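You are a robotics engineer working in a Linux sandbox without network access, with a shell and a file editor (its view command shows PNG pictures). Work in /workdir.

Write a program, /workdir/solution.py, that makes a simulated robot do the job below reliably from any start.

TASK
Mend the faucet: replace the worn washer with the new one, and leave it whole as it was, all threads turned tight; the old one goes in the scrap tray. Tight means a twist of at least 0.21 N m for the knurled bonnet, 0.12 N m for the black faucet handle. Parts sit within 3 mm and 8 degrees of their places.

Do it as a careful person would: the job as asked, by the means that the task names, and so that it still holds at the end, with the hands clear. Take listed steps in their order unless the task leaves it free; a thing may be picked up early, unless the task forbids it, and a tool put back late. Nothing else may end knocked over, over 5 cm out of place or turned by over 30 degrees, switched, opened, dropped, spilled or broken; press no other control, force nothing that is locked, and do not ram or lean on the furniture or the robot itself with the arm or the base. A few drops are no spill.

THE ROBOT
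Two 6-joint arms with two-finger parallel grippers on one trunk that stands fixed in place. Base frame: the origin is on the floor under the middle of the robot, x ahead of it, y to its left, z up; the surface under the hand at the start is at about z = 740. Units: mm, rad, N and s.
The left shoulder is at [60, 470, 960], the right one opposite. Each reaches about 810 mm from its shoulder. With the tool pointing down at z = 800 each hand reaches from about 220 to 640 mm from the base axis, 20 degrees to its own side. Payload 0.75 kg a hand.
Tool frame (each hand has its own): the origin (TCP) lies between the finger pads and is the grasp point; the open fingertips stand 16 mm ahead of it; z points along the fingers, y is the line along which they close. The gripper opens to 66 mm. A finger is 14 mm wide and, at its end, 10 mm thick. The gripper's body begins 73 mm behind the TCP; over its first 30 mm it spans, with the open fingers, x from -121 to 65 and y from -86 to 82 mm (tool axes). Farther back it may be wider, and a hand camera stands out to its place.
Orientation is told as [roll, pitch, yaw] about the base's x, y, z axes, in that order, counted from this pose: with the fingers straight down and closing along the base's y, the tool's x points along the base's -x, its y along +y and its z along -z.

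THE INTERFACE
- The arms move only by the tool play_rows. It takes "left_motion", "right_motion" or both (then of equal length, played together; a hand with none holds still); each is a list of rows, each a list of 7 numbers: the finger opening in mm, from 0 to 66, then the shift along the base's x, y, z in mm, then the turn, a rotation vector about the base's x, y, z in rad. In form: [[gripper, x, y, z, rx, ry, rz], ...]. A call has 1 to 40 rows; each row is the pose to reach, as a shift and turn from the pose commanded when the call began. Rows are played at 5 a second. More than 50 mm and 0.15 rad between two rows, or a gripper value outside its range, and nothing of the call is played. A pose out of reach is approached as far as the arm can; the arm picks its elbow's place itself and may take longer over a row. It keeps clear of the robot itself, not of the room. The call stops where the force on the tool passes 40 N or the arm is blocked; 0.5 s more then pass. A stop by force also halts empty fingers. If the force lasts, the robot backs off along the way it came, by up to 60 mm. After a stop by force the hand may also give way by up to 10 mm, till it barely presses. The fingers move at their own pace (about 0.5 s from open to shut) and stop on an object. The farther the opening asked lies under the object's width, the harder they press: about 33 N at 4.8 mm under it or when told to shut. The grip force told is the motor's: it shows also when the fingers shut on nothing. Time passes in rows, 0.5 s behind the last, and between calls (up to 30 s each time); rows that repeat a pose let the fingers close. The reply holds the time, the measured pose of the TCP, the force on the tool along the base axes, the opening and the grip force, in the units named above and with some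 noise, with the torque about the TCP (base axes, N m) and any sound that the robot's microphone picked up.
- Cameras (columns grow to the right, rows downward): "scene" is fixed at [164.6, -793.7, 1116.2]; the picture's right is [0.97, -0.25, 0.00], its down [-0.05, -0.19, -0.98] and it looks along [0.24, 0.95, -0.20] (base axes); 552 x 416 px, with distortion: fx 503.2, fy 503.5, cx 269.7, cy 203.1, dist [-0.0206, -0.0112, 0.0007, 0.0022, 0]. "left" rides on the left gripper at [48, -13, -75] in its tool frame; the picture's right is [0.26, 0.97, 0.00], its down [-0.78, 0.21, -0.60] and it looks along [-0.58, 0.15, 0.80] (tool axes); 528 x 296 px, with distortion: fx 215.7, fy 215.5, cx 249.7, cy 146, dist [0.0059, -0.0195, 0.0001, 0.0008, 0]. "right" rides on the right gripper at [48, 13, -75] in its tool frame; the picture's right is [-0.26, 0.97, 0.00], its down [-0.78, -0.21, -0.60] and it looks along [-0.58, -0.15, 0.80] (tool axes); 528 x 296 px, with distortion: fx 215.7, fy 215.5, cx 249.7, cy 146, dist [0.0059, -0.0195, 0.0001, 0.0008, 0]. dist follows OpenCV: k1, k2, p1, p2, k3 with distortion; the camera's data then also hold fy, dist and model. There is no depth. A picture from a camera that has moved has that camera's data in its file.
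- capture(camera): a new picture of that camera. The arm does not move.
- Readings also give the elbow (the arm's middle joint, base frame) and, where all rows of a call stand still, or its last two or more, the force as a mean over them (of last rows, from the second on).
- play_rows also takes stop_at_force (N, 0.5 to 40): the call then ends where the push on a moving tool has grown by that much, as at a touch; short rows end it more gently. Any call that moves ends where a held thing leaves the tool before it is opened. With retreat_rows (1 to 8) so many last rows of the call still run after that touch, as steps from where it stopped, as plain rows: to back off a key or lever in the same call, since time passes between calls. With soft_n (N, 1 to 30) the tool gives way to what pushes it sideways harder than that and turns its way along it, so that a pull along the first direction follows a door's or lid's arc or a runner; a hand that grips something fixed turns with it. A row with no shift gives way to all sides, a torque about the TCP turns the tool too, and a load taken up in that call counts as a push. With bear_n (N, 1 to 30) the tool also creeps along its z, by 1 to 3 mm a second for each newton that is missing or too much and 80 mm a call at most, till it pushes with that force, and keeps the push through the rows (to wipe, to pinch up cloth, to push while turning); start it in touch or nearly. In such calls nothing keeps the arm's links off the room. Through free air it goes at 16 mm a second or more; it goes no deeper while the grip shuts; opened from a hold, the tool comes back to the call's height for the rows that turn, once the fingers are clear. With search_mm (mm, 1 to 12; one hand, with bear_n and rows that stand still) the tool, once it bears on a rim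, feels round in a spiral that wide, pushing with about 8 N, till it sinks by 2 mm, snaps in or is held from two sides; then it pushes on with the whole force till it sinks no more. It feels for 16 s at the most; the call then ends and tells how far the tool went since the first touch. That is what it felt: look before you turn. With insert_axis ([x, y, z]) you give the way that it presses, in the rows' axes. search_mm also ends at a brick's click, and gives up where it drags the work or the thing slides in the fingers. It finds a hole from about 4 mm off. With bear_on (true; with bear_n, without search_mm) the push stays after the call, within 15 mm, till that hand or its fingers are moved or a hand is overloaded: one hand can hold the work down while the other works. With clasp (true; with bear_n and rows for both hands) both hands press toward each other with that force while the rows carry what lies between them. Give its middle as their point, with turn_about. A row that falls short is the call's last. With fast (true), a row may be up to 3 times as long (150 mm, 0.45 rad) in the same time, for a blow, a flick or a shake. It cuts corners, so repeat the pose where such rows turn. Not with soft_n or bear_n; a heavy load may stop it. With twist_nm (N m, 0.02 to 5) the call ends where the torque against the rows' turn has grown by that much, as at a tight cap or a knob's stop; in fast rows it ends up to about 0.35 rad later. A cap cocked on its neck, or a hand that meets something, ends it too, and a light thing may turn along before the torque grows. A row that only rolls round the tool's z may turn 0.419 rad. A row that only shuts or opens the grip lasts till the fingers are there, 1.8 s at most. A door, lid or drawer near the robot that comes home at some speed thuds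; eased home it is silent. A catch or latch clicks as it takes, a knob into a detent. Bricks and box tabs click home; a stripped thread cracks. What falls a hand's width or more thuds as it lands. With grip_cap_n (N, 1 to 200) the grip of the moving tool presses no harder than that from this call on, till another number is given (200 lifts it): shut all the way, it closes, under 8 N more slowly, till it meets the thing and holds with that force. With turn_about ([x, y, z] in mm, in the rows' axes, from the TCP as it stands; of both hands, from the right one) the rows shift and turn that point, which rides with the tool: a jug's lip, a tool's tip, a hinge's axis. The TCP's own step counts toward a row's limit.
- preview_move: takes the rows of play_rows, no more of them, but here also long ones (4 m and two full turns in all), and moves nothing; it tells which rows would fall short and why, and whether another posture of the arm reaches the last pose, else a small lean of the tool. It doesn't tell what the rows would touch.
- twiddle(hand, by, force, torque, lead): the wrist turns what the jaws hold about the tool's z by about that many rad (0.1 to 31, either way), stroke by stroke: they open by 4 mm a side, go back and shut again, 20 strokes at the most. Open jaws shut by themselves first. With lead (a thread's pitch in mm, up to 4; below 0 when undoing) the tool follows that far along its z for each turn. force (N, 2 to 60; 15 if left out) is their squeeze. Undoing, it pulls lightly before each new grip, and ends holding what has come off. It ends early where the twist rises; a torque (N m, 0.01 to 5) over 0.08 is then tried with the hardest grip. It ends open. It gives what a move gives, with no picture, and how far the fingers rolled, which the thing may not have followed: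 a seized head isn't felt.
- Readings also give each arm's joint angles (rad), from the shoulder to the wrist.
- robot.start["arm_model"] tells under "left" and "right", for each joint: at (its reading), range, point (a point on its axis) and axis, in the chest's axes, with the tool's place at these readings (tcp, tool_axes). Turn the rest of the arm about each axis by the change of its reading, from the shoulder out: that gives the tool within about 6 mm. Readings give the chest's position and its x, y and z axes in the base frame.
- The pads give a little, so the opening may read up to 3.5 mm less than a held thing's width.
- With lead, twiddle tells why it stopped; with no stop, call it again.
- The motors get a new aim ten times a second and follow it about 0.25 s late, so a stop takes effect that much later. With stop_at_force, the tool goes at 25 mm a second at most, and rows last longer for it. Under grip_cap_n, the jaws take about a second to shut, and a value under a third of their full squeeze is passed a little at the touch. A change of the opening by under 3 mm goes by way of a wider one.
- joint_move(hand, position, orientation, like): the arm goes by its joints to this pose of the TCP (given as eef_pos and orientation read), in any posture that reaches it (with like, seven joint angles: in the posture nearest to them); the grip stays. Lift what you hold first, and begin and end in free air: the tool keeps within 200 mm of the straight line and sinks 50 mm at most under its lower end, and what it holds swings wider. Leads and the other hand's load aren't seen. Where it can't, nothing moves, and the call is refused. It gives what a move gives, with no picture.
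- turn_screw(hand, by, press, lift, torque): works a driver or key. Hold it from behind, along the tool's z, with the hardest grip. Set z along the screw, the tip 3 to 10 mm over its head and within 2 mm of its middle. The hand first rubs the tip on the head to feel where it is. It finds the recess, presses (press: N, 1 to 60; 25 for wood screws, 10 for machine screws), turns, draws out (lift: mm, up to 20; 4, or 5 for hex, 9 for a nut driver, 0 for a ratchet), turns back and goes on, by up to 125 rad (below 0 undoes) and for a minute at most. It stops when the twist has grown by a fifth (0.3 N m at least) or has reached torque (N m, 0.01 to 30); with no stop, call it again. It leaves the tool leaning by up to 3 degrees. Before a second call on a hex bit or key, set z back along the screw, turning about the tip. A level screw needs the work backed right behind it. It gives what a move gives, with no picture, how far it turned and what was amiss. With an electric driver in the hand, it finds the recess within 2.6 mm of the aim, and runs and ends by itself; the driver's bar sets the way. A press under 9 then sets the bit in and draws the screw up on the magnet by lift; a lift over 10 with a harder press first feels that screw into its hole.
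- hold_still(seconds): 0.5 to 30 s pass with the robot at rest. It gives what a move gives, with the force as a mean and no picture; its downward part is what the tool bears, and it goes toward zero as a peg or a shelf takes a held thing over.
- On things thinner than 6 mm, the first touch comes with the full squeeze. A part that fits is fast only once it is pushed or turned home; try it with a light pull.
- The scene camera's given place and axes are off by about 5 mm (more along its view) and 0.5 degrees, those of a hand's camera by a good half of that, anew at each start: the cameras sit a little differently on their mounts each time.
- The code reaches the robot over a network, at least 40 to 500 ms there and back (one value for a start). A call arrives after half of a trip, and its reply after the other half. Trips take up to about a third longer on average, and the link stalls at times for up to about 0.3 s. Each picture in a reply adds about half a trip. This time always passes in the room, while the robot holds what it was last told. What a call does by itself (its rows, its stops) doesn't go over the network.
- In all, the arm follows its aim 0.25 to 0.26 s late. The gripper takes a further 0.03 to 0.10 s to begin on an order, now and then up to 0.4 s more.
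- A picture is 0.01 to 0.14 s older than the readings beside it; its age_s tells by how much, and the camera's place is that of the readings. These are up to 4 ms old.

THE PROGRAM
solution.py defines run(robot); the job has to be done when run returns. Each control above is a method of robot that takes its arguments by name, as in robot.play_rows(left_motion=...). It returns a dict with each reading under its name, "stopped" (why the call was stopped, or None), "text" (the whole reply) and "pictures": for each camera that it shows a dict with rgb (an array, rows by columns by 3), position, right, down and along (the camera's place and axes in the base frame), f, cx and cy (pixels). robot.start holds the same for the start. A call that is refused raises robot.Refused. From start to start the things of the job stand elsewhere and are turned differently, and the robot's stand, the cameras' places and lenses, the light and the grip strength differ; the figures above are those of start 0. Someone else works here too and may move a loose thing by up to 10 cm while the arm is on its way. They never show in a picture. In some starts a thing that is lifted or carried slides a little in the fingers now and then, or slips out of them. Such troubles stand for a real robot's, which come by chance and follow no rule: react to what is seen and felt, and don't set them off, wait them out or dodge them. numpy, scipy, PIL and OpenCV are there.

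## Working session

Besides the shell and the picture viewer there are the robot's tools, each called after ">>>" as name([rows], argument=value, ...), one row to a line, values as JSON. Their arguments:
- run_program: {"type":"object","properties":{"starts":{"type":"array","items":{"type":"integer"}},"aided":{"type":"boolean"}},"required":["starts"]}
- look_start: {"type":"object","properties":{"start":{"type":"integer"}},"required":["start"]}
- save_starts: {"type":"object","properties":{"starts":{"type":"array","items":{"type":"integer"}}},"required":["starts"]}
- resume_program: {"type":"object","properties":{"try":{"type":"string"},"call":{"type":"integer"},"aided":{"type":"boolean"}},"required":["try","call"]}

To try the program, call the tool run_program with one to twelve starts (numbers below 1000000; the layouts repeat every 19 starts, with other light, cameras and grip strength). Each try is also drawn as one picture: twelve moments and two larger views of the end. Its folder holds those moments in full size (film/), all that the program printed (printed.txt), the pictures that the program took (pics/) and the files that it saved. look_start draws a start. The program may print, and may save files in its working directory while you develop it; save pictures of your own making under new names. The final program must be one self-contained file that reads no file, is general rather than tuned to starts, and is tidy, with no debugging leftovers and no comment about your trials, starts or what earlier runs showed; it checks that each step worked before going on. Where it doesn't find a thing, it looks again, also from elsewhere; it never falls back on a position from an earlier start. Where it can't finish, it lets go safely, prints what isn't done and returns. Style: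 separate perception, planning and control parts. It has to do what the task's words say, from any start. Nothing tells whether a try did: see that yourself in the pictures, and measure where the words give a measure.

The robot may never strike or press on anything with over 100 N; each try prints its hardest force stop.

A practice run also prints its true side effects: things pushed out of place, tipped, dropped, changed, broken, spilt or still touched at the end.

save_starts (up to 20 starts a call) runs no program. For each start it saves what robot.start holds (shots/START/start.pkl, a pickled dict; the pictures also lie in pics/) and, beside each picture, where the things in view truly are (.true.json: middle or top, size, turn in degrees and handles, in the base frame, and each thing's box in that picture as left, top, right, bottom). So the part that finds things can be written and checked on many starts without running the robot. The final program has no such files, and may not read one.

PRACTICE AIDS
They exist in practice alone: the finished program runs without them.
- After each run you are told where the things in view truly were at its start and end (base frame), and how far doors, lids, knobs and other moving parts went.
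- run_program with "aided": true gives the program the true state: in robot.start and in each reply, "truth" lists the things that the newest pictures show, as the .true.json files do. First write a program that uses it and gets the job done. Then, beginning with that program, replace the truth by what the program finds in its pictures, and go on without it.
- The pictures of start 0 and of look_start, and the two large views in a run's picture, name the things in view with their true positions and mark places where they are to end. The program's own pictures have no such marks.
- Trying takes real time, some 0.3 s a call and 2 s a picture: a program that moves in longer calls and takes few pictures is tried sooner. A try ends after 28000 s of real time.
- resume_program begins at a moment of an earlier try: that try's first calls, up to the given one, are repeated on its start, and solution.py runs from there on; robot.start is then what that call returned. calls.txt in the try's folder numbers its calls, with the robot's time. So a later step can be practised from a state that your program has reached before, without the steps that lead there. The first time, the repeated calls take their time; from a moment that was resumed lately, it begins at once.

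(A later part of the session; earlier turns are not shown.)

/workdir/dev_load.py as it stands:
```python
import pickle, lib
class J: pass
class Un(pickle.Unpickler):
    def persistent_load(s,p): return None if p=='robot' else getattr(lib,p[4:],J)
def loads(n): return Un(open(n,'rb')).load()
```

>>> run_program(starts=[119,120,121,122,123,124,125,126,127,128,129,130])

```text
start 119: the program ran to its end; ended at 1224 s after 395 calls; force stops 4, the hardest at 45 N; side effects: none; picture: runs/023_start119/film.png
truly, at the start (base frame, mm): new washer middle [330.0, -78.0, 756.0], turned -109.0 degrees; knurled bonnet middle [400.0, -110.0, 854.0], turned -90.0 degrees; black faucet handle middle [400.0, -110.0, 917.0], turned -90.0 degrees; scrap top [433.0, -303.0, 744.0], turned -61.0 degrees; mini keg middle [400.0, 550.0, 843.0], turned -90.0 degrees; black beer tap middle [474.0, 370.0, 772.0], turned -90.0 degrees; leaflet middle [723.0, 550.0, 973.0], turned -90.0 degrees; keg lid middle [370.0, 370.0, 749.0], turned 90.0 degrees; teal tap handle middle [260.0, 380.0, 767.0], turned 90.0 degrees; scrap tray middle [433.0, -303.0, 751.0], turned -61.0 degrees; grey gas regulator middle [485.0, 285.0, 772.0], turned -90.0 degrees; blue relief valve middle [370.0, 280.0, 754.0], turned 90.0 degrees; valve rest middle [370.0, 280.0, 745.0], turned -90.0 degrees; washer block middle [330.0, -78.0, 749.0], turned -109.0 degrees
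truly, at the end (base frame, mm): knurled bonnet middle [400.0, -110.0, 854.0], turned -84.0 degrees; black faucet handle middle [400.0, -110.0, 917.0], turned -88.0 degrees; worn washer middle [433.0, -305.0, 748.0], turned -90.0 degrees; scrap top [433.0, -303.0, 744.0], turned -61.0 degrees; teal tap handle middle [260.0, 380.0, 767.0], turned 90.0 degrees; keg lid middle [370.0, 370.0, 749.0], turned 90.0 degrees; blue relief valve middle [370.0, 280.0, 754.0], turned 90.0 degrees; mini keg middle [400.0, 550.0, 843.0], turned -90.0 degrees; valve rest middle [370.0, 280.0, 745.0], turned -90.0 degrees; scrap tray middle [433.0, -303.0, 751.0], turned -61.0 degrees; black beer tap middle [474.0, 370.0, 772.0], turned -90.0 degrees; grey gas regulator middle [485.0, 285.0, 772.0], turned -90.0 degrees
Trouble: the right hand has been stopped on its way.
Trouble: the right hand has been stopped on its way.
Trouble: the right hand has been stopped on its way.
Trouble: the right hand has been stopped on its way.
The faucet is mended.

start 120: the program ran to its end; ended at 953 s after 344 calls; force stops 0; side effects: none; picture: runs/023_start120/film.png
truly, at the start (base frame, mm): new washer middle [455.0, 77.0, 756.0], turned -70.0 degrees; knurled bonnet middle [500.0, -110.0, 854.0], turned -90.0 degrees; black faucet handle middle [500.0, -110.0, 917.0], turned -90.0 degrees; scrap top [394.0, -103.0, 744.0], turned 90.0 degrees; scrap tray middle [394.0, -103.0, 751.0], turned 90.0 degrees; washer block middle [455.0, 77.0, 749.0], turned -70.0 degrees; yellow pressure knob middle [360.0, 295.0, 747.0], turned 90.0 degrees
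truly, at the end (base frame, mm): new washer middle [500.0, -110.0, 856.0], turned -59.0 degrees; knurled bonnet middle [500.0, -110.0, 854.0], turned -98.0 degrees; black faucet handle middle [500.0, -110.0, 917.0], turned -95.0 degrees; worn washer middle [395.0, -104.0, 748.0], turned -82.0 degrees; scrap top [394.0, -103.0, 744.0], turned 90.0 degrees; teal tap handle middle [360.0, 380.0, 767.0], turned 90.0 degrees; yellow pressure knob middle [360.0, 295.0, 747.0], turned 90.0 degrees; keg lid middle [470.0, 370.0, 749.0], turned 90.0 degrees; blue relief valve middle [470.0, 280.0, 754.0], turned 90.0 degrees; valve rest middle [470.0, 280.0, 745.0], turned -90.0 degrees; mini keg middle [500.0, 550.0, 843.0], turned -90.0 degrees
The faucet is mended.

start 121: the program ran to its end; ended at 888 s after 347 calls; force stops 0; side effects: none; picture: runs/023_start121/film.png
truly, at the start (base frame, mm): new washer middle [380.0, 80.0, 756.0], turned -124.0 degrees; knurled bonnet middle [400.0, -60.0, 854.0], turned -90.0 degrees; black faucet handle middle [400.0, -60.0, 917.0], turned -90.0 degrees; scrap top [442.0, -251.0, 744.0], turned -103.0 degrees; washer block middle [380.0, 80.0, 749.0], turned -124.0 degrees; scrap tray middle [442.0, -251.0, 751.0], turned -103.0 degrees; blue relief valve middle [370.0, 330.0, 754.0], turned 90.0 degrees; yellow pressure knob middle [260.0, 345.0, 747.0], turned 90.0 degrees; valve rest middle [370.0, 330.0, 745.0], turned -90.0 degrees
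truly, at the end (base frame, mm): new washer middle [400.0, -60.0, 856.0], turned -133.0 degrees; knurled bonnet middle [400.0, -60.0, 854.0], turned -87.0 degrees; black faucet handle middle [400.0, -60.0, 917.0], turned 6.0 degrees; worn washer middle [441.0, -253.0, 748.0], turned 26.0 degrees; scrap top [442.0, -251.0, 744.0], turned -103.0 degrees; teal tap handle middle [260.0, 430.0, 767.0], turned 90.0 degrees; yellow pressure knob middle [260.0, 345.0, 747.0], turned 90.0 degrees; blue relief valve middle [370.0, 330.0, 754.0], turned 90.0 degrees; keg lid middle [370.0, 420.0, 749.0], turned 90.0 degrees; valve rest middle [370.0, 330.0, 745.0], turned -90.0 degrees; grey gas regulator middle [485.0, 335.0, 772.0], turned -90.0 degrees; mini keg middle [400.0, 600.0, 843.0], turned -90.0 degrees; black beer tap middle [474.0, 420.0, 772.0], turned -90.0 degrees; scrap tray middle [442.0, -251.0, 751.0], turned -103.0 degrees
The faucet is mended.

start 122: the program ran to its end; ended at 925 s after 386 calls; force stops 0; side effects: none; picture: runs/023_start122/film.png
truly, at the start (base frame, mm): new washer middle [407.0, -54.0, 756.0], turned 122.0 degrees; knurled bonnet middle [500.0, -110.0, 854.0], turned -90.0 degrees; black faucet handle middle [500.0, -110.0, 917.0], turned -90.0 degrees; scrap top [417.0, -244.0, 744.0], turned -60.0 degrees; scrap tray middle [417.0, -244.0, 751.0], turned -60.0 degrees; washer block middle [399.0, -40.0, 749.0], turned -105.0 degrees
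truly, at the end (base frame, mm): new washer middle [500.0, -109.0, 856.0], turned 38.0 degrees; knurled bonnet middle [500.0, -110.0, 854.0], turned -101.0 degrees; black faucet handle middle [500.0, -110.0, 917.0], turned -88.0 degrees; worn washer middle [416.0, -246.0, 748.0], turned -97.0 degrees; scrap top [417.0, -244.0, 744.0], turned -60.0 degrees; teal tap handle middle [360.0, 380.0, 767.0], turned 90.0 degrees; yellow pressure knob middle [360.0, 295.0, 747.0], turned 90.0 degrees; scrap tray middle [417.0, -244.0, 751.0], turned -60.0 degrees; keg lid middle [470.0, 370.0, 749.0], turned 90.0 degrees; blue relief valve middle [470.0, 280.0, 754.0], turned 90.0 degrees; valve rest middle [470.0, 280.0, 745.0], turned -90.0 degrees; mini keg middle [500.0, 550.0, 843.0], turned -90.0 degrees
Trouble: the place for the bonnet is no longer free.
Trouble: the fingers have missed the new washer.
The faucet is mended.

start 123: the program ran to its end; ended at 1009 s after 391 calls; force stops 0; side effects: none; picture: runs/023_start123/film.png
truly, at the start (base frame, mm): new washer middle [503.0, 69.0, 756.0], turned -77.0 degrees; knurled bonnet middle [450.0, -60.0, 854.0], turned -90.0 degrees; black faucet handle middle [450.0, -60.0, 917.0], turned -90.0 degrees; scrap top [511.0, -236.0, 744.0], turned -64.0 degrees; washer block middle [503.0, 69.0, 749.0], turned -77.0 degrees; yellow pressure knob middle [310.0, 345.0, 747.0], turned 90.0 degrees; blue relief valve middle [420.0, 330.0, 754.0], turned 90.0 degrees; valve rest middle [420.0, 330.0, 745.0], turned -90.0 degrees
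truly, at the end (base frame, mm): new washer middle [450.0, -59.0, 856.0], turned -62.0 degrees; knurled bonnet middle [450.0, -60.0, 854.0], turned -86.0 degrees; black faucet handle middle [450.0, -60.0, 917.0], turned 9.0 degrees; worn washer middle [515.0, -237.0, 748.0], turned -110.0 degrees; scrap top [511.0, -236.0, 744.0], turned -64.0 degrees; teal tap handle middle [310.0, 430.0, 767.0], turned 90.0 degrees; yellow pressure knob middle [310.0, 345.0, 747.0], turned 90.0 degrees; blue relief valve middle [420.0, 330.0, 754.0], turned 90.0 degrees; keg lid middle [420.0, 420.0, 749.0], turned 90.0 degrees; valve rest middle [420.0, 330.0, 745.0], turned -90.0 degrees; mini keg middle [450.0, 600.0, 843.0], turned -90.0 degrees; grey gas regulator middle [535.0, 335.0, 772.0], turned -90.0 degrees; black beer tap middle [524.0, 420.0, 772.0], turned -90.0 degrees; scrap tray middle [511.0, -236.0, 751.0], turned -64.0 degrees
The faucet is mended.

start 124: the program ran to its end; ended at 934 s after 374 calls; force stops 0; side effects: none; picture: runs/023_start124/film.png
truly, at the start (base frame, mm): new washer middle [380.0, 89.0, 756.0], turned -71.0 degrees; knurled bonnet middle [450.0, -60.0, 854.0], turned -90.0 degrees; black faucet handle middle [450.0, -60.0, 917.0], turned -90.0 degrees; scrap top [477.0, -253.0, 744.0], turned -123.0 degrees; washer block middle [380.0, 89.0, 749.0], turned -71.0 degrees; scrap tray middle [477.0, -253.0, 751.0], turned -123.0 degrees
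truly, at the end (base frame, mm): new washer middle [450.0, -60.0, 856.0], turned -86.0 degrees; knurled bonnet middle [450.0, -60.0, 854.0], turned -14.0 degrees; black faucet handle middle [450.0, -60.0, 917.0], turned -2.0 degrees; worn washer middle [479.0, -252.0, 748.0], turned 5.0 degrees; scrap top [477.0, -253.0, 744.0], turned -123.0 degrees; teal tap handle middle [310.0, 430.0, 767.0], turned 90.0 degrees; yellow pressure knob middle [310.0, 345.0, 747.0], turned 90.0 degrees; blue relief valve middle [420.0, 330.0, 754.0], turned 90.0 degrees; keg lid middle [420.0, 420.0, 749.0], turned 90.0 degrees; valve rest middle [420.0, 330.0, 745.0], turned -90.0 degrees; mini keg middle [450.0, 600.0, 843.0], turned -90.0 degrees; black beer tap middle [524.0, 420.0, 772.0], turned -90.0 degrees; grey gas regulator middle [535.0, 335.0, 772.0], turned -90.0 degrees; scrap tray middle [477.0, -253.0, 751.0], turned -123.0 degrees
The faucet is mended.

start 125: the program ran to its end; ended at 877 s after 367 calls; force stops 0; side effects: none; picture: runs/023_start125/film.png
truly, at the start (base frame, mm): new washer middle [296.0, -13.0, 756.0], turned -89.0 degrees; knurled bonnet middle [450.0, -110.0, 854.0], turned -90.0 degrees; black faucet handle middle [450.0, -110.0, 917.0], turned -90.0 degrees; scrap top [441.0, -271.0, 744.0], turned -61.0 degrees; washer block middle [296.0, -13.0, 749.0], turned -89.0 degrees; scrap tray middle [441.0, -271.0, 751.0], turned -61.0 degrees; yellow pressure knob middle [310.0, 295.0, 747.0], turned 90.0 degrees; blue relief valve middle [420.0, 280.0, 754.0], turned 90.0 degrees
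truly, at the end (base frame, mm): new washer middle [450.0, -110.0, 856.0], turned -102.0 degrees; knurled bonnet middle [450.0, -110.0, 854.0], turned -80.0 degrees; black faucet handle middle [450.0, -110.0, 917.0], turned -91.0 degrees; worn washer middle [442.0, -272.0, 748.0], turned -118.0 degrees; scrap top [441.0, -271.0, 744.0], turned -61.0 degrees; teal tap handle middle [310.0, 380.0, 767.0], turned 90.0 degrees; yellow pressure knob middle [310.0, 295.0, 747.0], turned 90.0 degrees; keg lid middle [420.0, 370.0, 749.0], turned 90.0 degrees; blue relief valve middle [420.0, 280.0, 754.0], turned 90.0 degrees; valve rest middle [420.0, 280.0, 745.0], turned -90.0 degrees; mini keg middle [450.0, 550.0, 843.0], turned -90.0 degrees; scrap tray middle [441.0, -271.0, 751.0], turned -61.0 degrees; black beer tap middle [524.0, 370.0, 772.0], turned -90.0 degrees; grey gas regulator middle [535.0, 285.0, 772.0], turned -90.0 degrees
Trouble: the bonnet is not as it was seen.
The faucet is mended.

start 126: the program ran to its end; ended at 1079 s after 406 calls; force stops 0; side effects: none; picture: runs/023_start126/film.png
truly, at the start (base frame, mm): new washer middle [475.0, 111.0, 756.0], turned -69.0 degrees; knurled bonnet middle [400.0, -10.0, 854.0], turned -90.0 degrees; black faucet handle middle [400.0, -10.0, 917.0], turned -90.0 degrees; scrap top [350.0, -2.0, 747.0], turned -175.0 degrees; scrap tray middle [350.0, -2.0, 754.0], turned -175.0 degrees; washer block middle [475.0, 111.0, 749.0], turned -69.0 degrees; blue relief valve middle [370.0, 380.0, 754.0], turned 90.0 degrees
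truly, at the end (base frame, mm): new washer middle [400.0, -10.0, 856.0], turned -114.0 degrees; knurled bonnet middle [400.0, -10.0, 854.0], turned -111.0 degrees; black faucet handle middle [400.0, -10.0, 917.0], turned -90.0 degrees; worn washer middle [354.0, -3.0, 751.0], turned 7.0 degrees; scrap top [350.0, -2.0, 747.0], turned -175.0 degrees; grey gas regulator middle [485.0, 385.0, 772.0], turned -90.0 degrees
The faucet is mended.

start 127: the program ran to its end; ended at 1071 s after 393 calls; force stops 0; side effects: none; picture: runs/023_start127/film.png
truly, at the start (base frame, mm): new washer middle [440.0, 132.0, 756.0], turned -84.0 degrees; knurled bonnet middle [450.0, -60.0, 854.0], turned -90.0 degrees; black faucet handle middle [450.0, -60.0, 917.0], turned -90.0 degrees; scrap top [349.0, -7.0, 744.0], turned -157.0 degrees; scrap tray middle [349.0, -7.0, 751.0], turned -157.0 degrees; washer block middle [440.0, 132.0, 749.0], turned -84.0 degrees; yellow pressure knob middle [310.0, 345.0, 747.0], turned 90.0 degrees; blue relief valve middle [420.0, 330.0, 754.0], turned 90.0 degrees; valve rest middle [420.0, 330.0, 745.0], turned -90.0 degrees
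truly, at the end (base frame, mm): new washer middle [450.0, -59.0, 856.0], turned -25.0 degrees; knurled bonnet middle [450.0, -60.0, 854.0], turned -100.0 degrees; black faucet handle middle [450.0, -60.0, 917.0], turned -89.0 degrees; worn washer middle [349.0, -9.0, 748.0], turned -33.0 degrees; scrap top [349.0, -7.0, 744.0], turned -157.0 degrees; teal tap handle middle [310.0, 430.0, 767.0], turned 90.0 degrees; yellow pressure knob middle [310.0, 345.0, 747.0], turned 90.0 degrees; blue relief valve middle [420.0, 330.0, 754.0], turned 90.0 degrees; keg lid middle [420.0, 420.0, 749.0], turned 90.0 degrees; valve rest middle [420.0, 330.0, 745.0], turned -90.0 degrees; mini keg middle [450.0, 600.0, 843.0], turned -90.0 degrees; grey gas regulator middle [535.0, 335.0, 772.0], turned -90.0 degrees; black beer tap middle [524.0, 420.0, 772.0], turned -90.0 degrees
Trouble: the new washer is not as it was seen.
The faucet is mended.

start 128: the program ran to its end; ended at 1072 s after 339 calls; force stops 0; side effects: none; picture: runs/023_start128/film.png
truly, at the start (base frame, mm): new washer middle [368.0, -44.0, 756.0], turned -95.0 degrees; knurled bonnet middle [400.0, -160.0, 854.0], turned -90.0 degrees; black faucet handle middle [400.0, -160.0, 917.0], turned -90.0 degrees; scrap top [482.0, -356.0, 744.0], turned -112.0 degrees; mini keg middle [400.0, 500.0, 843.0], turned -90.0 degrees; teal tap handle middle [260.0, 330.0, 767.0], turned 90.0 degrees; keg lid middle [370.0, 320.0, 749.0], turned 90.0 degrees
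truly, at the end (base frame, mm): new washer middle [400.0, -160.0, 856.0], turned -106.0 degrees; knurled bonnet middle [400.0, -160.0, 854.0], turned -103.0 degrees; black faucet handle middle [400.0, -160.0, 917.0], turned -91.0 degrees; worn washer middle [488.0, -357.0, 748.0], turned 18.0 degrees; scrap top [482.0, -356.0, 744.0], turned -112.0 degrees; teal tap handle middle [260.0, 330.0, 767.0], turned 90.0 degrees; mini keg middle [400.0, 500.0, 843.0], turned -90.0 degrees; keg lid middle [370.0, 320.0, 749.0], turned 90.0 degrees; yellow pressure knob middle [260.0, 245.0, 747.0], turned 90.0 degrees; blue relief valve middle [370.0, 230.0, 754.0], turned 90.0 degrees; valve rest middle [370.0, 230.0, 745.0], turned -90.0 degrees; black beer tap middle [474.0, 320.0, 772.0], turned -90.0 degrees; scrap tray middle [482.0, -356.0, 751.0], turned -112.0 degrees; grey gas regulator middle [485.0, 235.0, 772.0], turned -90.0 degrees
The faucet is mended.

start 129: the program ran to its end; ended at 941 s after 384 calls; force stops 0; side effects: none; picture: runs/023_start129/film.png
truly, at the start (base frame, mm): new washer middle [409.0, -55.0, 756.0], turned -60.0 degrees; knurled bonnet middle [500.0, -110.0, 854.0], turned -90.0 degrees; black faucet handle middle [500.0, -110.0, 917.0], turned -90.0 degrees; scrap top [501.0, -249.0, 744.0], turned -6.0 degrees; washer block middle [409.0, -55.0, 749.0], turned -60.0 degrees; scrap tray middle [501.0, -249.0, 751.0], turned -6.0 degrees; yellow pressure knob middle [360.0, 295.0, 747.0], turned 90.0 degrees
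truly, at the end (base frame, mm): new washer middle [500.0, -110.0, 856.0], turned -30.0 degrees; knurled bonnet middle [500.0, -110.0, 854.0], turned -28.0 degrees; black faucet handle middle [500.0, -110.0, 917.0], turned -79.0 degrees; worn washer middle [503.0, -249.0, 748.0], turned 143.0 degrees; scrap top [501.0, -249.0, 744.0], turned -6.0 degrees; teal tap handle middle [360.0, 380.0, 767.0], turned 90.0 degrees; yellow pressure knob middle [360.0, 295.0, 747.0], turned 90.0 degrees; keg lid middle [470.0, 370.0, 749.0], turned 90.0 degrees; blue relief valve middle [470.0, 280.0, 754.0], turned 90.0 degrees; valve rest middle [470.0, 280.0, 745.0], turned -90.0 degrees; mini keg middle [500.0, 550.0, 843.0], turned -90.0 degrees; scrap tray middle [501.0, -249.0, 751.0], turned -6.0 degrees
The faucet is mended.

start 130: the program ran to its end; ended at 1282 s after 479 calls; force stops 0; side effects: none; picture: runs/023_start130/film.png
truly, at the start (base frame, mm): new washer middle [356.0, 172.0, 756.0], turned -96.0 degrees; knurled bonnet middle [400.0, -10.0, 854.0], turned -90.0 degrees; black faucet handle middle [400.0, -10.0, 917.0], turned -90.0 degrees; scrap top [346.0, -37.0, 747.0], turned 17.0 degrees; washer block middle [356.0, 172.0, 749.0], turned -96.0 degrees; scrap tray middle [346.0, -37.0, 754.0], turned 17.0 degrees; blue relief valve middle [370.0, 380.0, 754.0], turned 90.0 degrees; valve rest middle [370.0, 380.0, 745.0], turned -90.0 degrees; yellow pressure knob middle [260.0, 395.0, 747.0], turned 90.0 degrees; grey gas regulator middle [485.0, 385.0, 772.0], turned -90.0 degrees; teal tap handle middle [260.0, 480.0, 767.0], turned 90.0 degrees
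truly, at the end (base frame, mm): new washer middle [400.0, -10.0, 856.0], turned -16.0 degrees; knurled bonnet middle [400.0, -10.0, 854.0], turned -101.0 degrees; black faucet handle middle [400.0, -10.0, 917.0], turned 135.0 degrees; worn washer middle [343.0, -38.0, 751.0], turned -65.0 degrees; scrap top [346.0, -37.0, 747.0], turned 17.0 degrees; teal tap handle middle [260.0, 480.0, 767.0], turned 90.0 degrees; yellow pressure knob middle [260.0, 395.0, 747.0], turned 90.0 degrees; keg lid middle [370.0, 470.0, 749.0], turned 90.0 degrees; grey gas regulator middle [485.0, 385.0, 772.0], turned -90.0 degrees; washer block middle [360.0, 171.0, 749.0], turned -96.0 degrees; mini keg middle [400.0, 650.0, 843.0], turned -90.0 degrees
Trouble: the right hand's pictures do not fit the faucet.
Trouble: the right hand's pictures do not fit the faucet.
Trouble: the right hand's pictures do not fit the faucet.
The faucet is mended.
```

```bash
cd /workdir; ls runs/023_start119; head -5 runs/023_start119/calls.txt | cut -c1-300; grep -n -i "stop" runs/023_start119/calls.txt | cut -c1-260 | head -20
```

```text
calls.txt
film
film.png
pics
printed.txt
solution.py
1 1.0 s joint_move
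2 2.1 s joint_move
3 2.5 s capture
4 8.2 s play_rows
5 9.6 s play_rows
```

View /workdir/runs/023_start119/film.png

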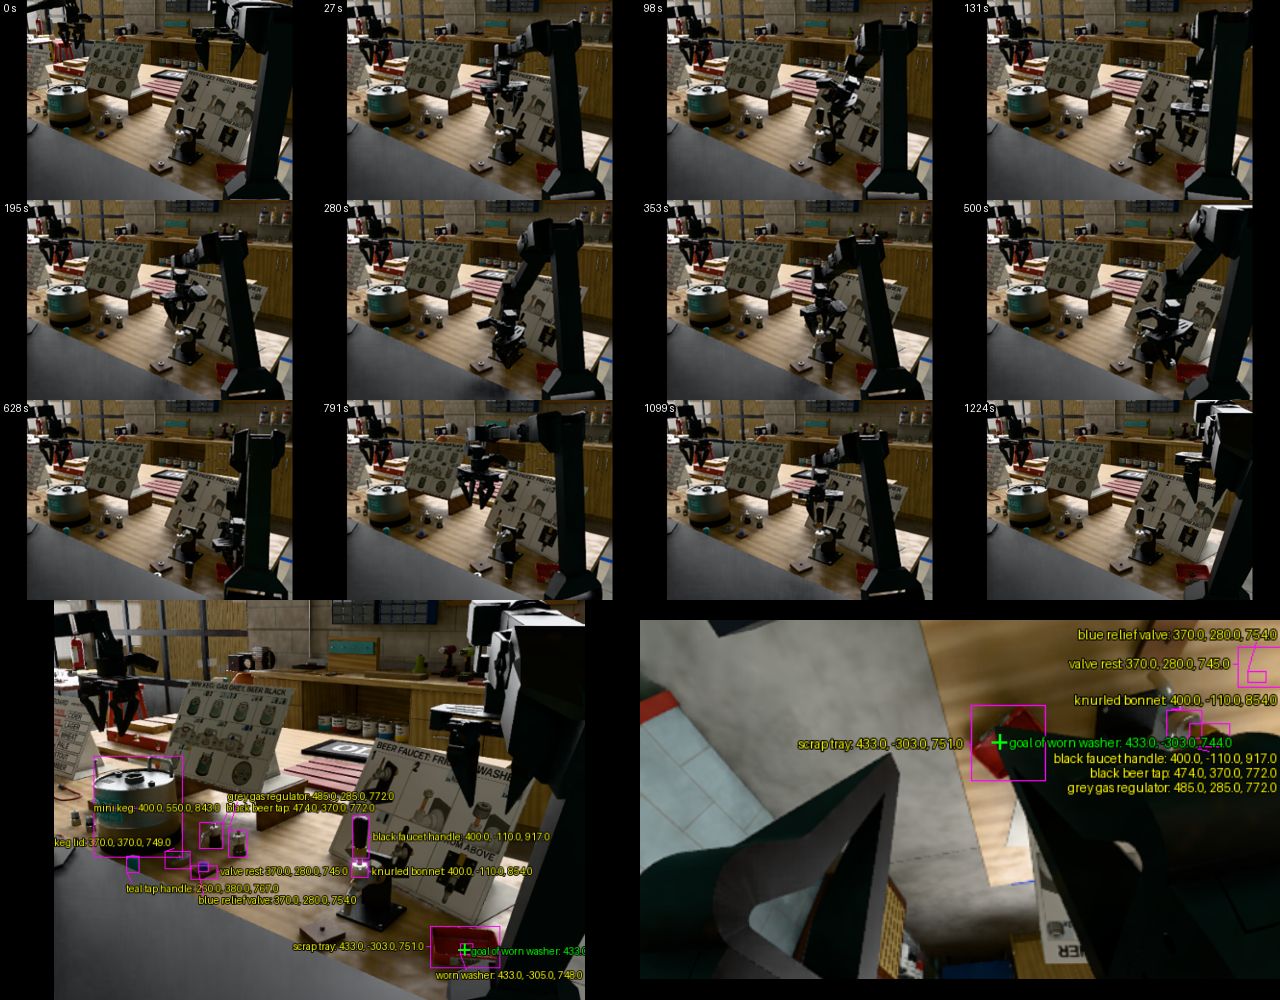

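```bash
cd /workdir && grep -n joint_move runs/023_start119/calls.txt | awk '{printf "%s(%ss) ", $1, $2}'; echo; ls runs/023_start119/pics/*.png | sed 's/.*\///; s/.png//' | tr '\n' ' '; echo; cat pv.py; cat dev.py | head -80
```

```text
1:1(1.0s) 2:2(2.1s) 134:134(428.2s) 145:145(451.6s) 156:156(487.8s) 167:167(521.9s) 291:291(883.9s) 299:299(913.9s) 306:306(939.1s) 312:312(956.6s) 321:321(978.8s) 359:359(1115.5s) 367:367(1143.3s) 375:375(1171.2s) 382:382(1191.6s) 389:389(1206.2s) 
000_left 000_right 000_scene 003_scene 009_right 011_right 015_right 018_right 021_right 024_right 028_right 031_right 034_right 036_right 040_right 043_right 046_right 049_right 051_right 054_right 057_right 094_right 099_right 111_right 147_right 149_right 152_right 156_right 167_right 169_right 179_right 182_right 192_right 194_right 204_right 206_right 217_right 229_right 231_right 233_right 236_right 246_right 248_right 252_right 262_right 264_right 268_right 290_right 292_right 297_right 304_right 306_right 309_right 372_right 374_right 376_right 380_right 386_right 388_right 391_right 442_right 
import sys; from off import *
# pv.py RUN cols scale x0,y0,x1,y1 n n n ...
log=load(sys.argv[1]); cols=int(sys.argv[2]); sc=float(sys.argv[3]); c=eval(sys.argv[4]); ims=[]
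for n in map(int,sys.argv[5:]):
    for name,kw,d in log:
        if d['n']==n and d['pictures']:
            p=list(d['pictures'].values())[0]; im=(255*(p['rgb']/255.)**.75).astype(np.uint8)[c[1]:c[3],c[0]:c[2]]
            im=cv2.resize(im,None,fx=sc,fy=sc,interpolation=cv2.INTER_CUBIC); cv2.putText(im,str(n),(3,14),0,.5,(255,255,0)); ims.append(im)
sheet(ims,cols)
import pickle, time, os, sys, traceback
np.set_printoptions(linewidth=200,suppress=True,precision=2)
Hand.squeeze=property(lambda h:h.reply[h.side+'_finger_force'])
Hand.twist=property(lambda h:float(np.array(h.reply[h.side+'_torque'])@h.read_pose.R[:,2]))
class Log:
    def __init__(s,robot,base=0):
        s.r=robot; s.log=[]; s.start=robot.start; s.Refused=robot.Refused; s.n=base; s.truth={}; s.add('start',{},robot.start)
    def add(s,name,kw,rep):
        d={k:v for k,v in rep.items() if k!='pictures'}
        d['pictures']={c:dict(p) for c,p in rep.get('pictures',{}).items()}
        tr=rep.get('truth') or []
        for t in (tr['things'] if isinstance(tr,dict) else tr): s.truth[t['name']]=t
        d['n']=s.n
        s.log.append((name,kw,d))
    def __getattr__(s,name):
        def f(**kw):
            s.n+=1
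            rep=getattr(s.r,name)(**kw); s.add(name,kw,rep)
            if name not in('play_rows','capture','joint_move') or rep.get('stopped'): print('--',s.n,name,{k:v for k,v in kw.items() if 'motion' not in k},'stopped=',rep.get('stopped'),'|',said(rep))
            elif said(rep) and name=='play_rows': print('--',s.n,said(rep))
            return rep
        return f
    def save(s): pickle.dump(s.log,open('log.pkl','wb'))
def said(rep):
    return ' / '.join(l for l in rep.get('text','').split('\n') if l.strip() and not l.startswith(('stops so far','left_','right_','chest','time_s','left joints','right joints')))[:600]
class Pk(pickle.Pickler):
    def persistent_id(s,o):
        if isinstance(o,Log): return 'robot'
        if isinstance(o,Kind): return 'cls:'+next(k for k,v in globals().items() if v is o)
        if isinstance(o,type) and globals().get(o.__name__) is o and o.__module__==Pose.__module__: return 'cls:'+o.__name__
class Un(pickle.Unpickler):
    robot=None
    def persistent_load(s,p): return s.robot if p=='robot' else globals()[p[4:]]
def dumps(o,name):
    import copyreg
    class P(Pk):
        def reducer_override(s,o):
            if not isinstance(o,(type,Log)) and type(o).__module__==Pose.__module__ and hasattr(o,'__dict__') and type(o).__name__ in globals():
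                return copyreg._reconstructor,(type(o),object,None),o.__dict__
            return NotImplemented
    P(open(name,'wb')).dump(o)
def loads(name,robot=None):
    u=Un(open(name,'rb')); u.robot=robot; return u.load()
def state(h,label=''):
    P=h.pose; r=h.reply; s=h.side
    print(label,'#',h.robot.n,'p',P.p,'tilt',np.degrees(P.R[:2,2]),'yaw %.0f'%np.degrees(Pose(R=P.R@TOOL_DOWN).yaw),'w',h.opening,h.squeeze,'F',r[s+'_wrist_force'],r[s+'_torque'],'c',h.bands.centre*1e3,'b',h.bands.band*1e3)
import builtins
def print(*a,**k):
    with open('dev.txt','a') as f: builtins.print(*a,file=f)
def oops(): print(traceback.format_exc()); builtins.print(traceback.format_exc().splitlines()[-1])
def ck(b,name):
    n=b.robot.n; print('CK',name,n)
    dumps(b,'ck_%s.pkl'%name.replace(' ','_'))
DEPTH=[0]
def brief(v):
    if isinstance(v,Kind): return v.name
    if isinstance(v,Hand): return v.side
    if isinstance(v,Body): return ('held' if v.held else 'body')+brief(v.pose)
    if isinstance(v,Pose): return '<%s t%s>'%(v.p.round(1),np.degrees(v.R[:2,2]).round(1))
    if isinstance(v,(float,np.floating)): return '%.2f'%v
    if isinstance(v,(tuple,list)): return '('+','.join(map(brief,v))+')'
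    if isinstance(v,(Shot,Arm,Room,Bench)): return ''
    return str(v)
ROBOT=[None]
def traced(f,extra=None,enter=True):
    def g(*a,**k):
        if isinstance(a[0],Bench): ROBOT[0]=a[0].robot
        n=lambda:getattr(ROBOT[0],'n',0)
        head='%s(%s)'%(f.__name__,' '.join(filter(None,map(brief,a))))
        if enter: print(' '*DEPTH[0]+'#%d'%n(),head)
        DEPTH[0]+=1
        try: v=f(*a,**k)
        except Trouble as e: print(' '*DEPTH[0]+'#%d !!'%n(),f.__name__,e); raise
        finally: DEPTH[0]-=1
        x=extra(v,*a) if extra else ''
        if not enter or v is not None or x: print(' '*DEPTH[0]+'#%d'%n(),head if not enter else ' '+f.__name__,'->',brief(v),x)
        return v
    return g
def hs(h): return 'at%s w%.1f f%.0f F%s'%(brief(h.pose),h.opening,h.squeeze,h.reply[h.side+'_wrist_force'])
LAST={}
```

```bash
cd /workdir && sed -n 100,185p runs/023_start119/calls.txt | awk '{printf "%s:%s:%s ", $1,$2,substr($4,1,1)}'; echo; grep -c capture runs/023_start119/calls.txt; cat > pp.py <<'E'
import sys,glob,cv2,numpy as np
# pp.py RUNDIR cols scale x0,y0,x1,y1 n n n : sheet of a plain run's pictures
d=sys.argv[1]; cols=int(sys.argv[2]); sc=float(sys.argv[3]); c=eval(sys.argv[4]); ims=[]
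for n in sys.argv[5:]:
    f=glob.glob('runs/%s/pics/%03d_*.png'%(d,int(n)))[0]
    im=cv2.imread(f)[c[1]:c[3],c[0]:c[2]]; im=(255*(im/255.)**.75).astype(np.uint8)
    im=cv2.resize(im,None,fx=sc,fy=sc,interpolation=cv2.INTER_CUBIC); cv2.putText(im,n,(3,14),0,.5,(0,255,255)); ims.append(im)
while len(ims)%cols: ims.append(np.zeros_like(ims[0]))
cv2.imwrite('v/m.png',np.vstack([np.hstack(ims[i:i+cols]) for i in range(0,len(ims),cols)]))
E
python pp.py 023_start119 3 0.8 0,0,528,296 111 147 149 152 156 167 169 179 182 192 194 204
```

```text
100:340.7:p 101:342.2:p 102:347.0:p 103:348.8:p 104:352.5:p 105:354.3:p 106:356.0:p 107:357.8:p 108:359.6:p 109:361.2:p 110:366.0:p 111:367.5:p 112:371.2:p 113:373.1:p 114:374.7:p 115:379.4:p 116:381.6:p 117:383.9:p 118:387.4:p 119:387.9:c 120:391.7:p 121:392.2:c 122:396.3:p 123:396.8:c 124:401.7:p 125:407.3:p 126:409.9:p 127:410.3:c 128:418.1:p 129:419.9:p 130:421.7:p 131:423.5:p 132:425.4:p 133:427.0:p 134:428.2:j 135:430.8:p 136:435.0:p 137:435.4:c 138:439.1:p 139:439.5:c 140:443.7:p 141:445.5:p 142:447.2:p 143:448.9:p 144:450.4:p 145:451.6:j 146:454.2:p 147:459.7:p 148:460.2:c 149:471.6:p 150:472.1:c 151:479.9:p 152:481.6:p 153:483.4:p 154:485.2:p 155:486.7:p 156:487.8:j 157:490.4:p 158:499.7:p 159:500.2:c 160:509.4:p 161:509.8:c 162:513.9:p 163:515.7:p 164:517.4:p 165:519.1:p 166:520.6:p 167:521.9:j 168:524.4:p 169:534.8:p 170:535.3:c 171:550.6:p 172:551.0:c 173:555.4:p 174:557.1:p 175:558.8:p 176:560.7:p 177:562.5:p 178:564.3:p 179:565.8:p 180:568.2:p 181:577.9:p 182:578.4:c 183:583.8:p 184:587.0:p 185:589.6:p 
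58
```

View /workdir/v/m.png

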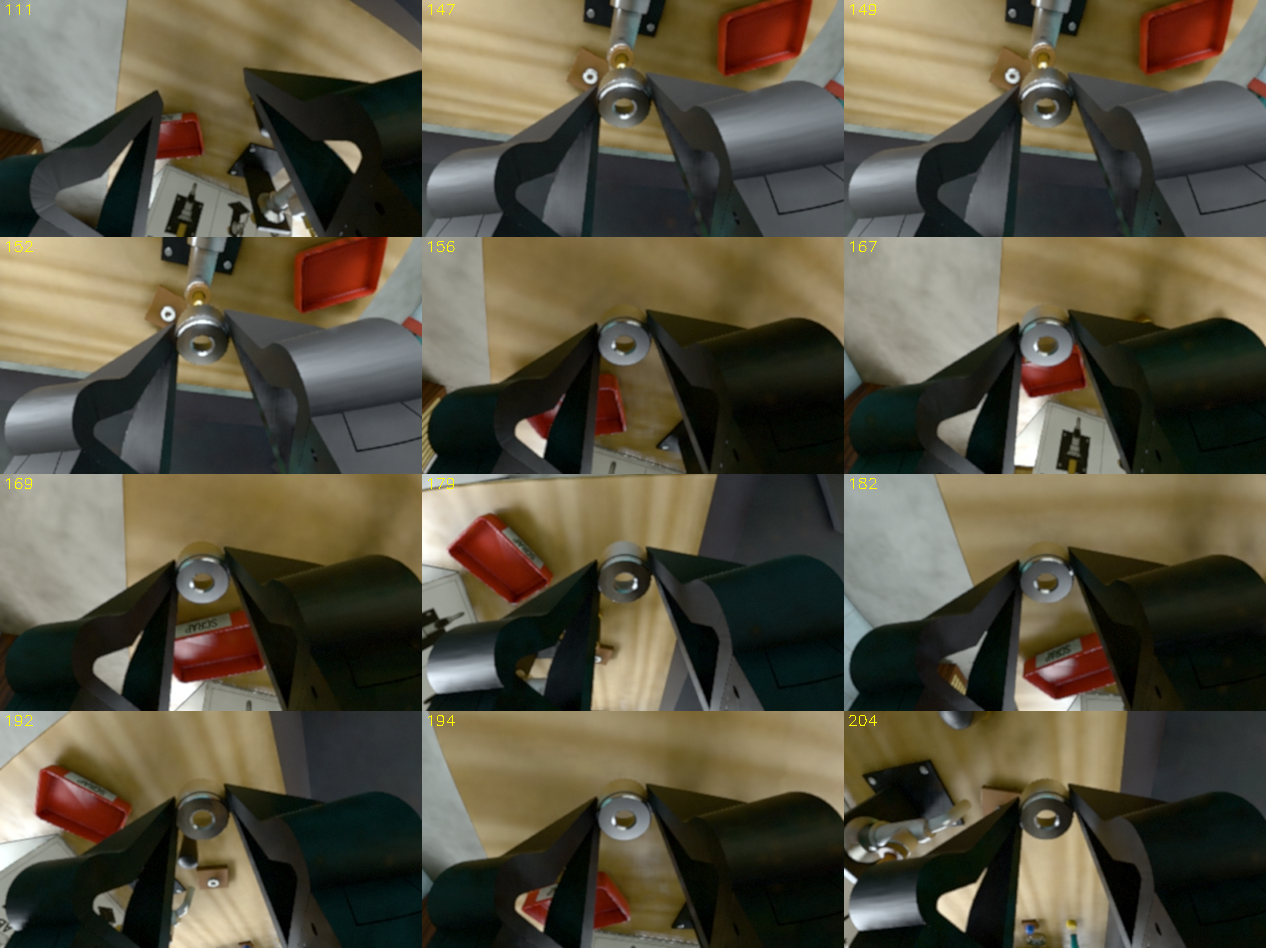

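```bash
cd /workdir && ls runs/023_start130/pics/*.png | sed 's/.*\///; s/.png//' | head -60 | tr '\n' ' '; echo; cat runs/023_start130/pics/011_right.json; echo; cat ev.py; cat off.py | head -40; cat x6.py
```

```text
000_left 000_right 000_scene 003_scene 008_right 011_right 015_right 018_right 021_right 025_right 028_right 031_right 036_scene 040_right 042_right 046_right 049_right 052_right 055_right 058_right 061_right 066_scene 069_right 071_right 075_right 077_right 081_right 084_right 086_right 089_right 094_scene 097_right 099_right 103_right 105_right 108_right 110_right 113_right 115_right 118_right 120_right 122_right 125_right 127_right 130_right 173_right 178_right 188_right 220_right 224_right 234_right 250_right 253_right 263_right 265_right 270_left 272_left 275_left 277_left 280_left 
{"position": [275.7, -129.6, 1113.1], "right": [-0.5997, 0.7999, 0.0233], "down": [0.6066, 0.4353, 0.6653], "along": [0.522, 0.413, -0.7463], "f": 215.7, "cx": 249.7, "cy": 146.0, "fy": 215.5, "dist": [0.0059, -0.0195, 0.0001, 0.0008, 0], "model": "radial", "age_s": 0.038}
from off import *
from dev_load import loads
NAMES={'handle':'black faucet handle','bonnet':'knurled bonnet','new washer':'new washer','worn washer':'worn washer','scrap tray':'scrap tray'}
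def run_shots(run):
    """all hand shots of a run with calibrated arms, truth at the time"""
    log=load(run); b=loads(f'runs/{run}/ck_end.pkl'); out=[]; tr={}; last=None; first={}
    for n,kw,d in log:
        if 'left_eef_pos' in d: last=d
        now={t['name']:t for t in d.get('truth') or []}
        tr={**tr,**now}
        for k,t in now.items(): first.setdefault(k,t)
        for h in b.hands:
            if h.side in d['pictures'] and n=='capture' and h in b.calibrated:
                q=h.arm.solve(rd_pose(last,h.side),np.array(last[h.side+'_joint angles'])[Arm.JOINTS])
                s=Shot(d['pictures'][h.side],[],h.arm,q,last[h.side+'_gripper_width']); s.i=d['n']; s.truth=tr; s.now=now; s.squeeze=last[h.side+'_finger_force']; s.run=run; out.append(s)
    F=b.room.faucet.pose; off=F.p-np.r_[first['knurled bonnet']['centre'][:2],740]
    return b,out,off
import pickle, json, numpy as np, cv2, time, os
from PIL import Image
import lib
from lib import *
np.set_printoptions(linewidth=200,suppress=True,precision=2)
def rd_pose(d,h):
    r,p,y=d[h+'_orientation']; return Pose(d[h+'_eef_pos'],turn(y*Z)@turn(p*Y)@turn(r*X)@TOOL_DOWN)
def mk_arm(s,h): return Arm(s['arm_model'][h],Pose(s['chest position'],np.array(s['chest axes']).T),picture_pose(s['pictures'][h]))
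def load(run): return pickle.load(open(f'runs/{run}/log.pkl','rb'))
def shots_of(log,h,arm,bodies=()):
    out=[];last=None
    for i,(n,kw,d) in enumerate(log):
        if 'left_eef_pos' in d: last=d
        if h in d['pictures']:
            q=arm.solve(rd_pose(last,h),np.array(last[h+'_joint angles'])[Arm.JOINTS])
            s=Shot(d['pictures'][h],bodies,arm,q,last[h+'_gripper_width']); s.i=i; s.truth={t['name']:t for t in d.get('truth') or []}; s.opening=last[h+'_gripper_width']; s.pic=d['pictures'][h]; out.append(s)
    return out
def draw(shot,bodies=None,sc=2,crop=None,label=None,gamma=.7):
    im=cv2.resize((255*shot.rgb**gamma).astype(np.uint8),None,fx=sc,fy=sc,interpolation=cv2.INTER_CUBIC)
    for b in (shot.bodies if bodies is None else bodies):
        if not any(s.look is not None for s in b.solids): continue
        P,n,l=shot.outline(b); u=shot.pixels(shot.relation(b).out(P))
        for p in u[shot.inside(u)]: cv2.circle(im,tuple(int(x) for x in ((p+.5)*sc-.5).round()),1,(0,255,0),-1)
    if crop: im=np.ascontiguousarray(im[crop[1]*sc:crop[3]*sc,crop[0]*sc:crop[2]*sc])
    cv2.putText(im,str(label if label is not None else getattr(shot,'i','')),(3,14),0,.5,(255,255,0))
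    return im
def sheet(ims,cols=3,out='v/m.png'):
    h=max(i.shape[0] for i in ims); w=max(i.shape[1] for i in ims); W=np.zeros((h*((len(ims)+cols-1)//cols),w*cols,3),np.uint8)
    for k,i in enumerate(ims): W[h*(k//cols):h*(k//cols)+i.shape[0],w*(k%cols):w*(k%cols)+i.shape[1]]=i
    Image.fromarray(W).save(out)
_run=run; _persist=persist; BENCH=[None]
def persist(b,step,*things):
    BENCH[0]=b; v=_persist(b,step,*things); ck(b,step.__name__+''.join('_'+t.name for t in things)); return v
for n in 'back_off is_on_stem lay_aside'.split(): setattr(Bench,n,traced(getattr(Bench,n)))
_hp=hover_pose
def hover_pose(part,g):
    if sys._getframe(1).f_code.co_name=='hover': print(' '*DEPTH[0]+'#%d grasp lean %.2f'%(ROBOT[0].n,np.pi-g.tilt))
    return _hp(part,g)
def run(robot):
    r=Log(robot)
    try: _run(r)
    except Exception: oops()
    r.save(); ck(BENCH[0],'end')
    builtins.print(' | '.join(l.strip() for l in open('dev.txt') if l.startswith(('Trouble','Not done','The faucet')))[:500])
```

```bash
cd /workdir && python pp.py 023_start130 3 0.8 0,0,528,296 8 15 18 21 25 28 31 97 103 105 108 110 113 115 118 120 122 125
```

```text
(no output)
```

View /workdir/v/m.png

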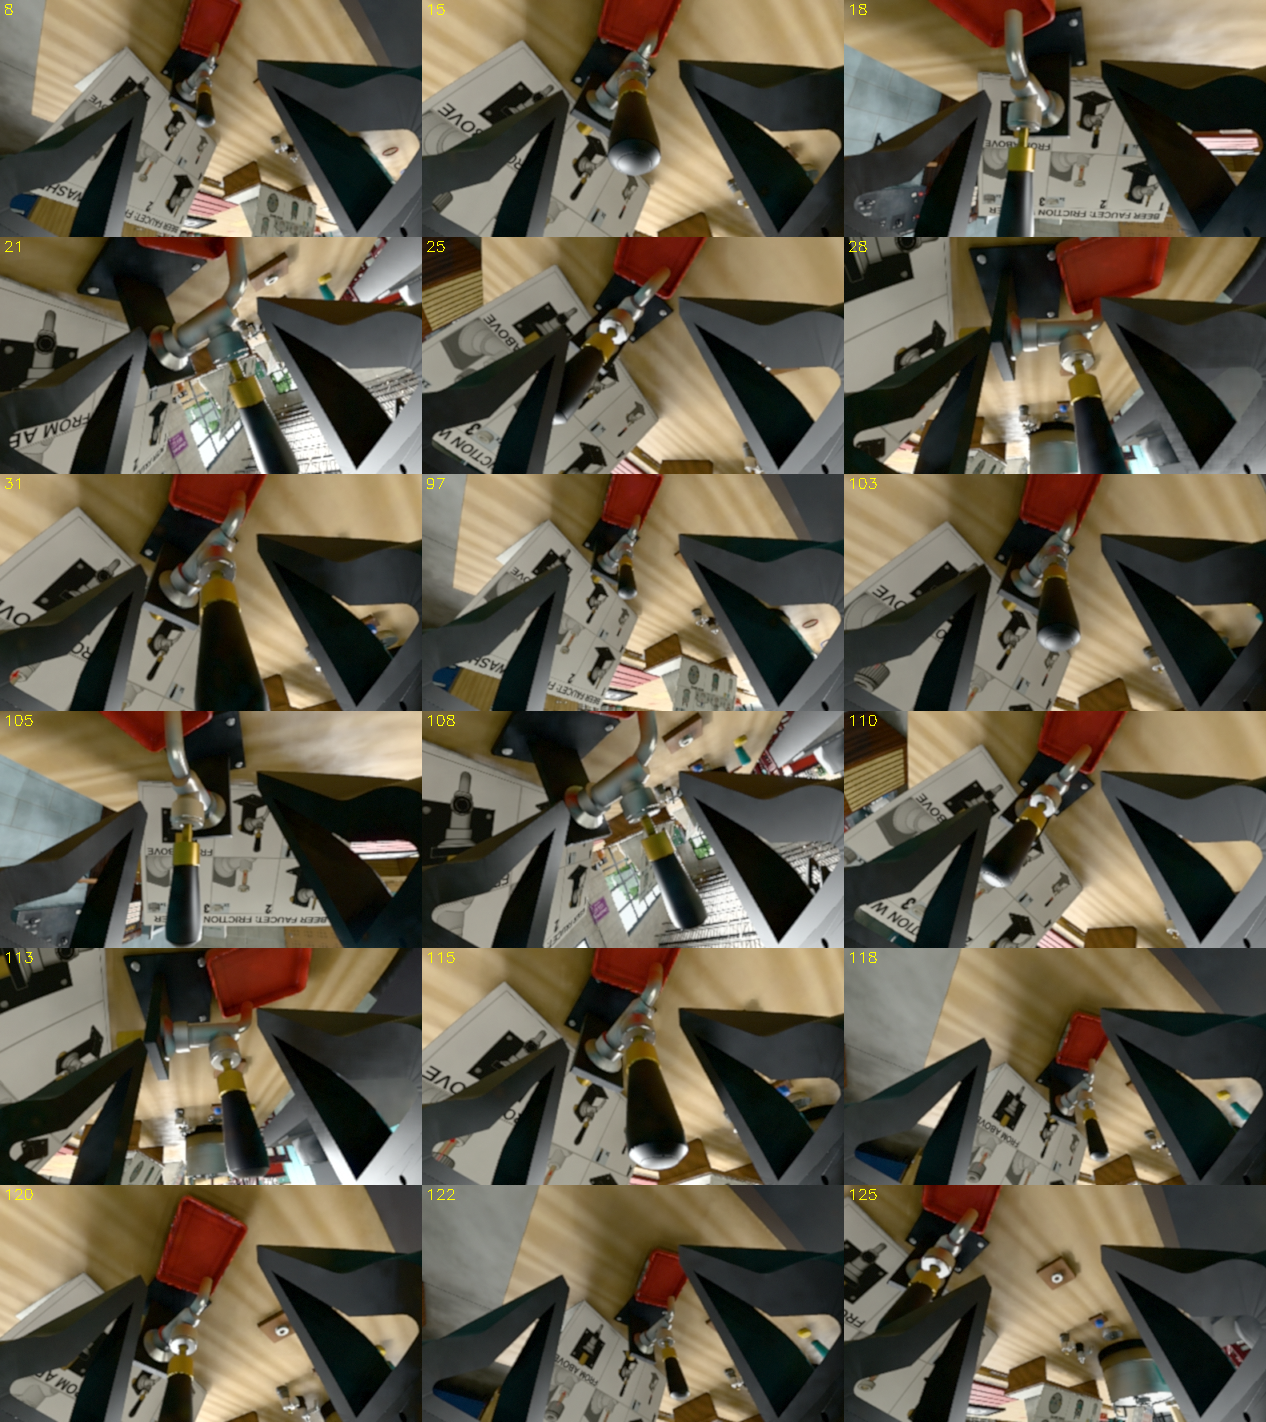

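>>> save_starts(starts=[105,130])

```text
shots/105: start.pkl, pics/000_scene.true.json, pics/000_right.true.json, pics/000_left.true.json
shots/130: start.pkl, pics/000_scene.true.json, pics/000_right.true.json, pics/000_left.true.json
```

```bash
cd /workdir && ls shots | tr '\n' ' '; ls runs | sed 's/_start.*//' | sort | uniq -c | tr '\n' ' '; ls runs/022_start105/pics/*.png | sed 's/.*\///; s/.png//' | tr '\n' ' '; grep -l "calibrate\|CALIBRATION" t*.py
```

```text
0 1 10 105 11 12 13 130 14 15 16 17 18 2 3 4 5 6 7 8 9       1 002       2 003       1 004       1 005       3 006       2 007       1 008       1 009       1 010       8 011       6 012       1 013       6 014       2 015      12 016       1 017      12 018      12 019      12 020      12 021      12 022      12 023 000_left 000_right 000_scene 003_scene 008_right 011_right 015_right 018_right 021_right 025_right 028_right 031_right 034_right 039_scene 043_right 045_right 049_right 052_right 
```

>>> save_starts(starts=[100,101,102,103,104,106,107,108,109,110,111])

```text
shots/100: start.pkl, pics/000_scene.true.json, pics/000_right.true.json, pics/000_left.true.json
shots/101: start.pkl, pics/000_scene.true.json, pics/000_right.true.json, pics/000_left.true.json
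shots/102: start.pkl, pics/000_scene.true.json, pics/000_right.true.json, pics/000_left.true.json
shots/103: start.pkl, pics/000_scene.true.json, pics/000_right.true.json, pics/000_left.true.json
shots/104: start.pkl, pics/000_scene.true.json, pics/000_right.true.json, pics/000_left.true.json
shots/106: start.pkl, pics/000_scene.true.json, pics/000_right.true.json, pics/000_left.true.json
shots/107: start.pkl, pics/000_scene.true.json, pics/000_right.true.json, pics/000_left.true.json
shots/108: start.pkl, pics/000_scene.true.json, pics/000_right.true.json, pics/000_left.true.json
shots/109: start.pkl, pics/000_scene.true.json, pics/000_right.true.json, pics/000_left.true.json
shots/110: start.pkl, pics/000_scene.true.json, pics/000_right.true.json, pics/000_left.true.json
shots/111: start.pkl, pics/000_scene.true.json, pics/000_right.true.json, pics/000_left.true.json
```

>>> save_starts(starts=[119,120,121,122,123,124,125,126,127,128,129])

```text
shots/119: start.pkl, pics/000_scene.true.json, pics/000_right.true.json, pics/000_left.true.json
shots/120: start.pkl, pics/000_scene.true.json, pics/000_right.true.json, pics/000_left.true.json
shots/121: start.pkl, pics/000_scene.true.json, pics/000_right.true.json, pics/000_left.true.json
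shots/122: start.pkl, pics/000_scene.true.json, pics/000_right.true.json, pics/000_left.true.json
shots/123: start.pkl, pics/000_scene.true.json, pics/000_right.true.json, pics/000_left.true.json
shots/124: start.pkl, pics/000_scene.true.json, pics/000_right.true.json, pics/000_left.true.json
shots/125: start.pkl, pics/000_scene.true.json, pics/000_right.true.json, pics/000_left.true.json
shots/126: start.pkl, pics/000_scene.true.json, pics/000_right.true.json, pics/000_left.true.json
shots/127: start.pkl, pics/000_scene.true.json, pics/000_right.true.json, pics/000_left.true.json
shots/128: start.pkl, pics/000_scene.true.json, pics/000_right.true.json, pics/000_left.true.json
shots/129: start.pkl, pics/000_scene.true.json, pics/000_right.true.json, pics/000_left.true.json
```

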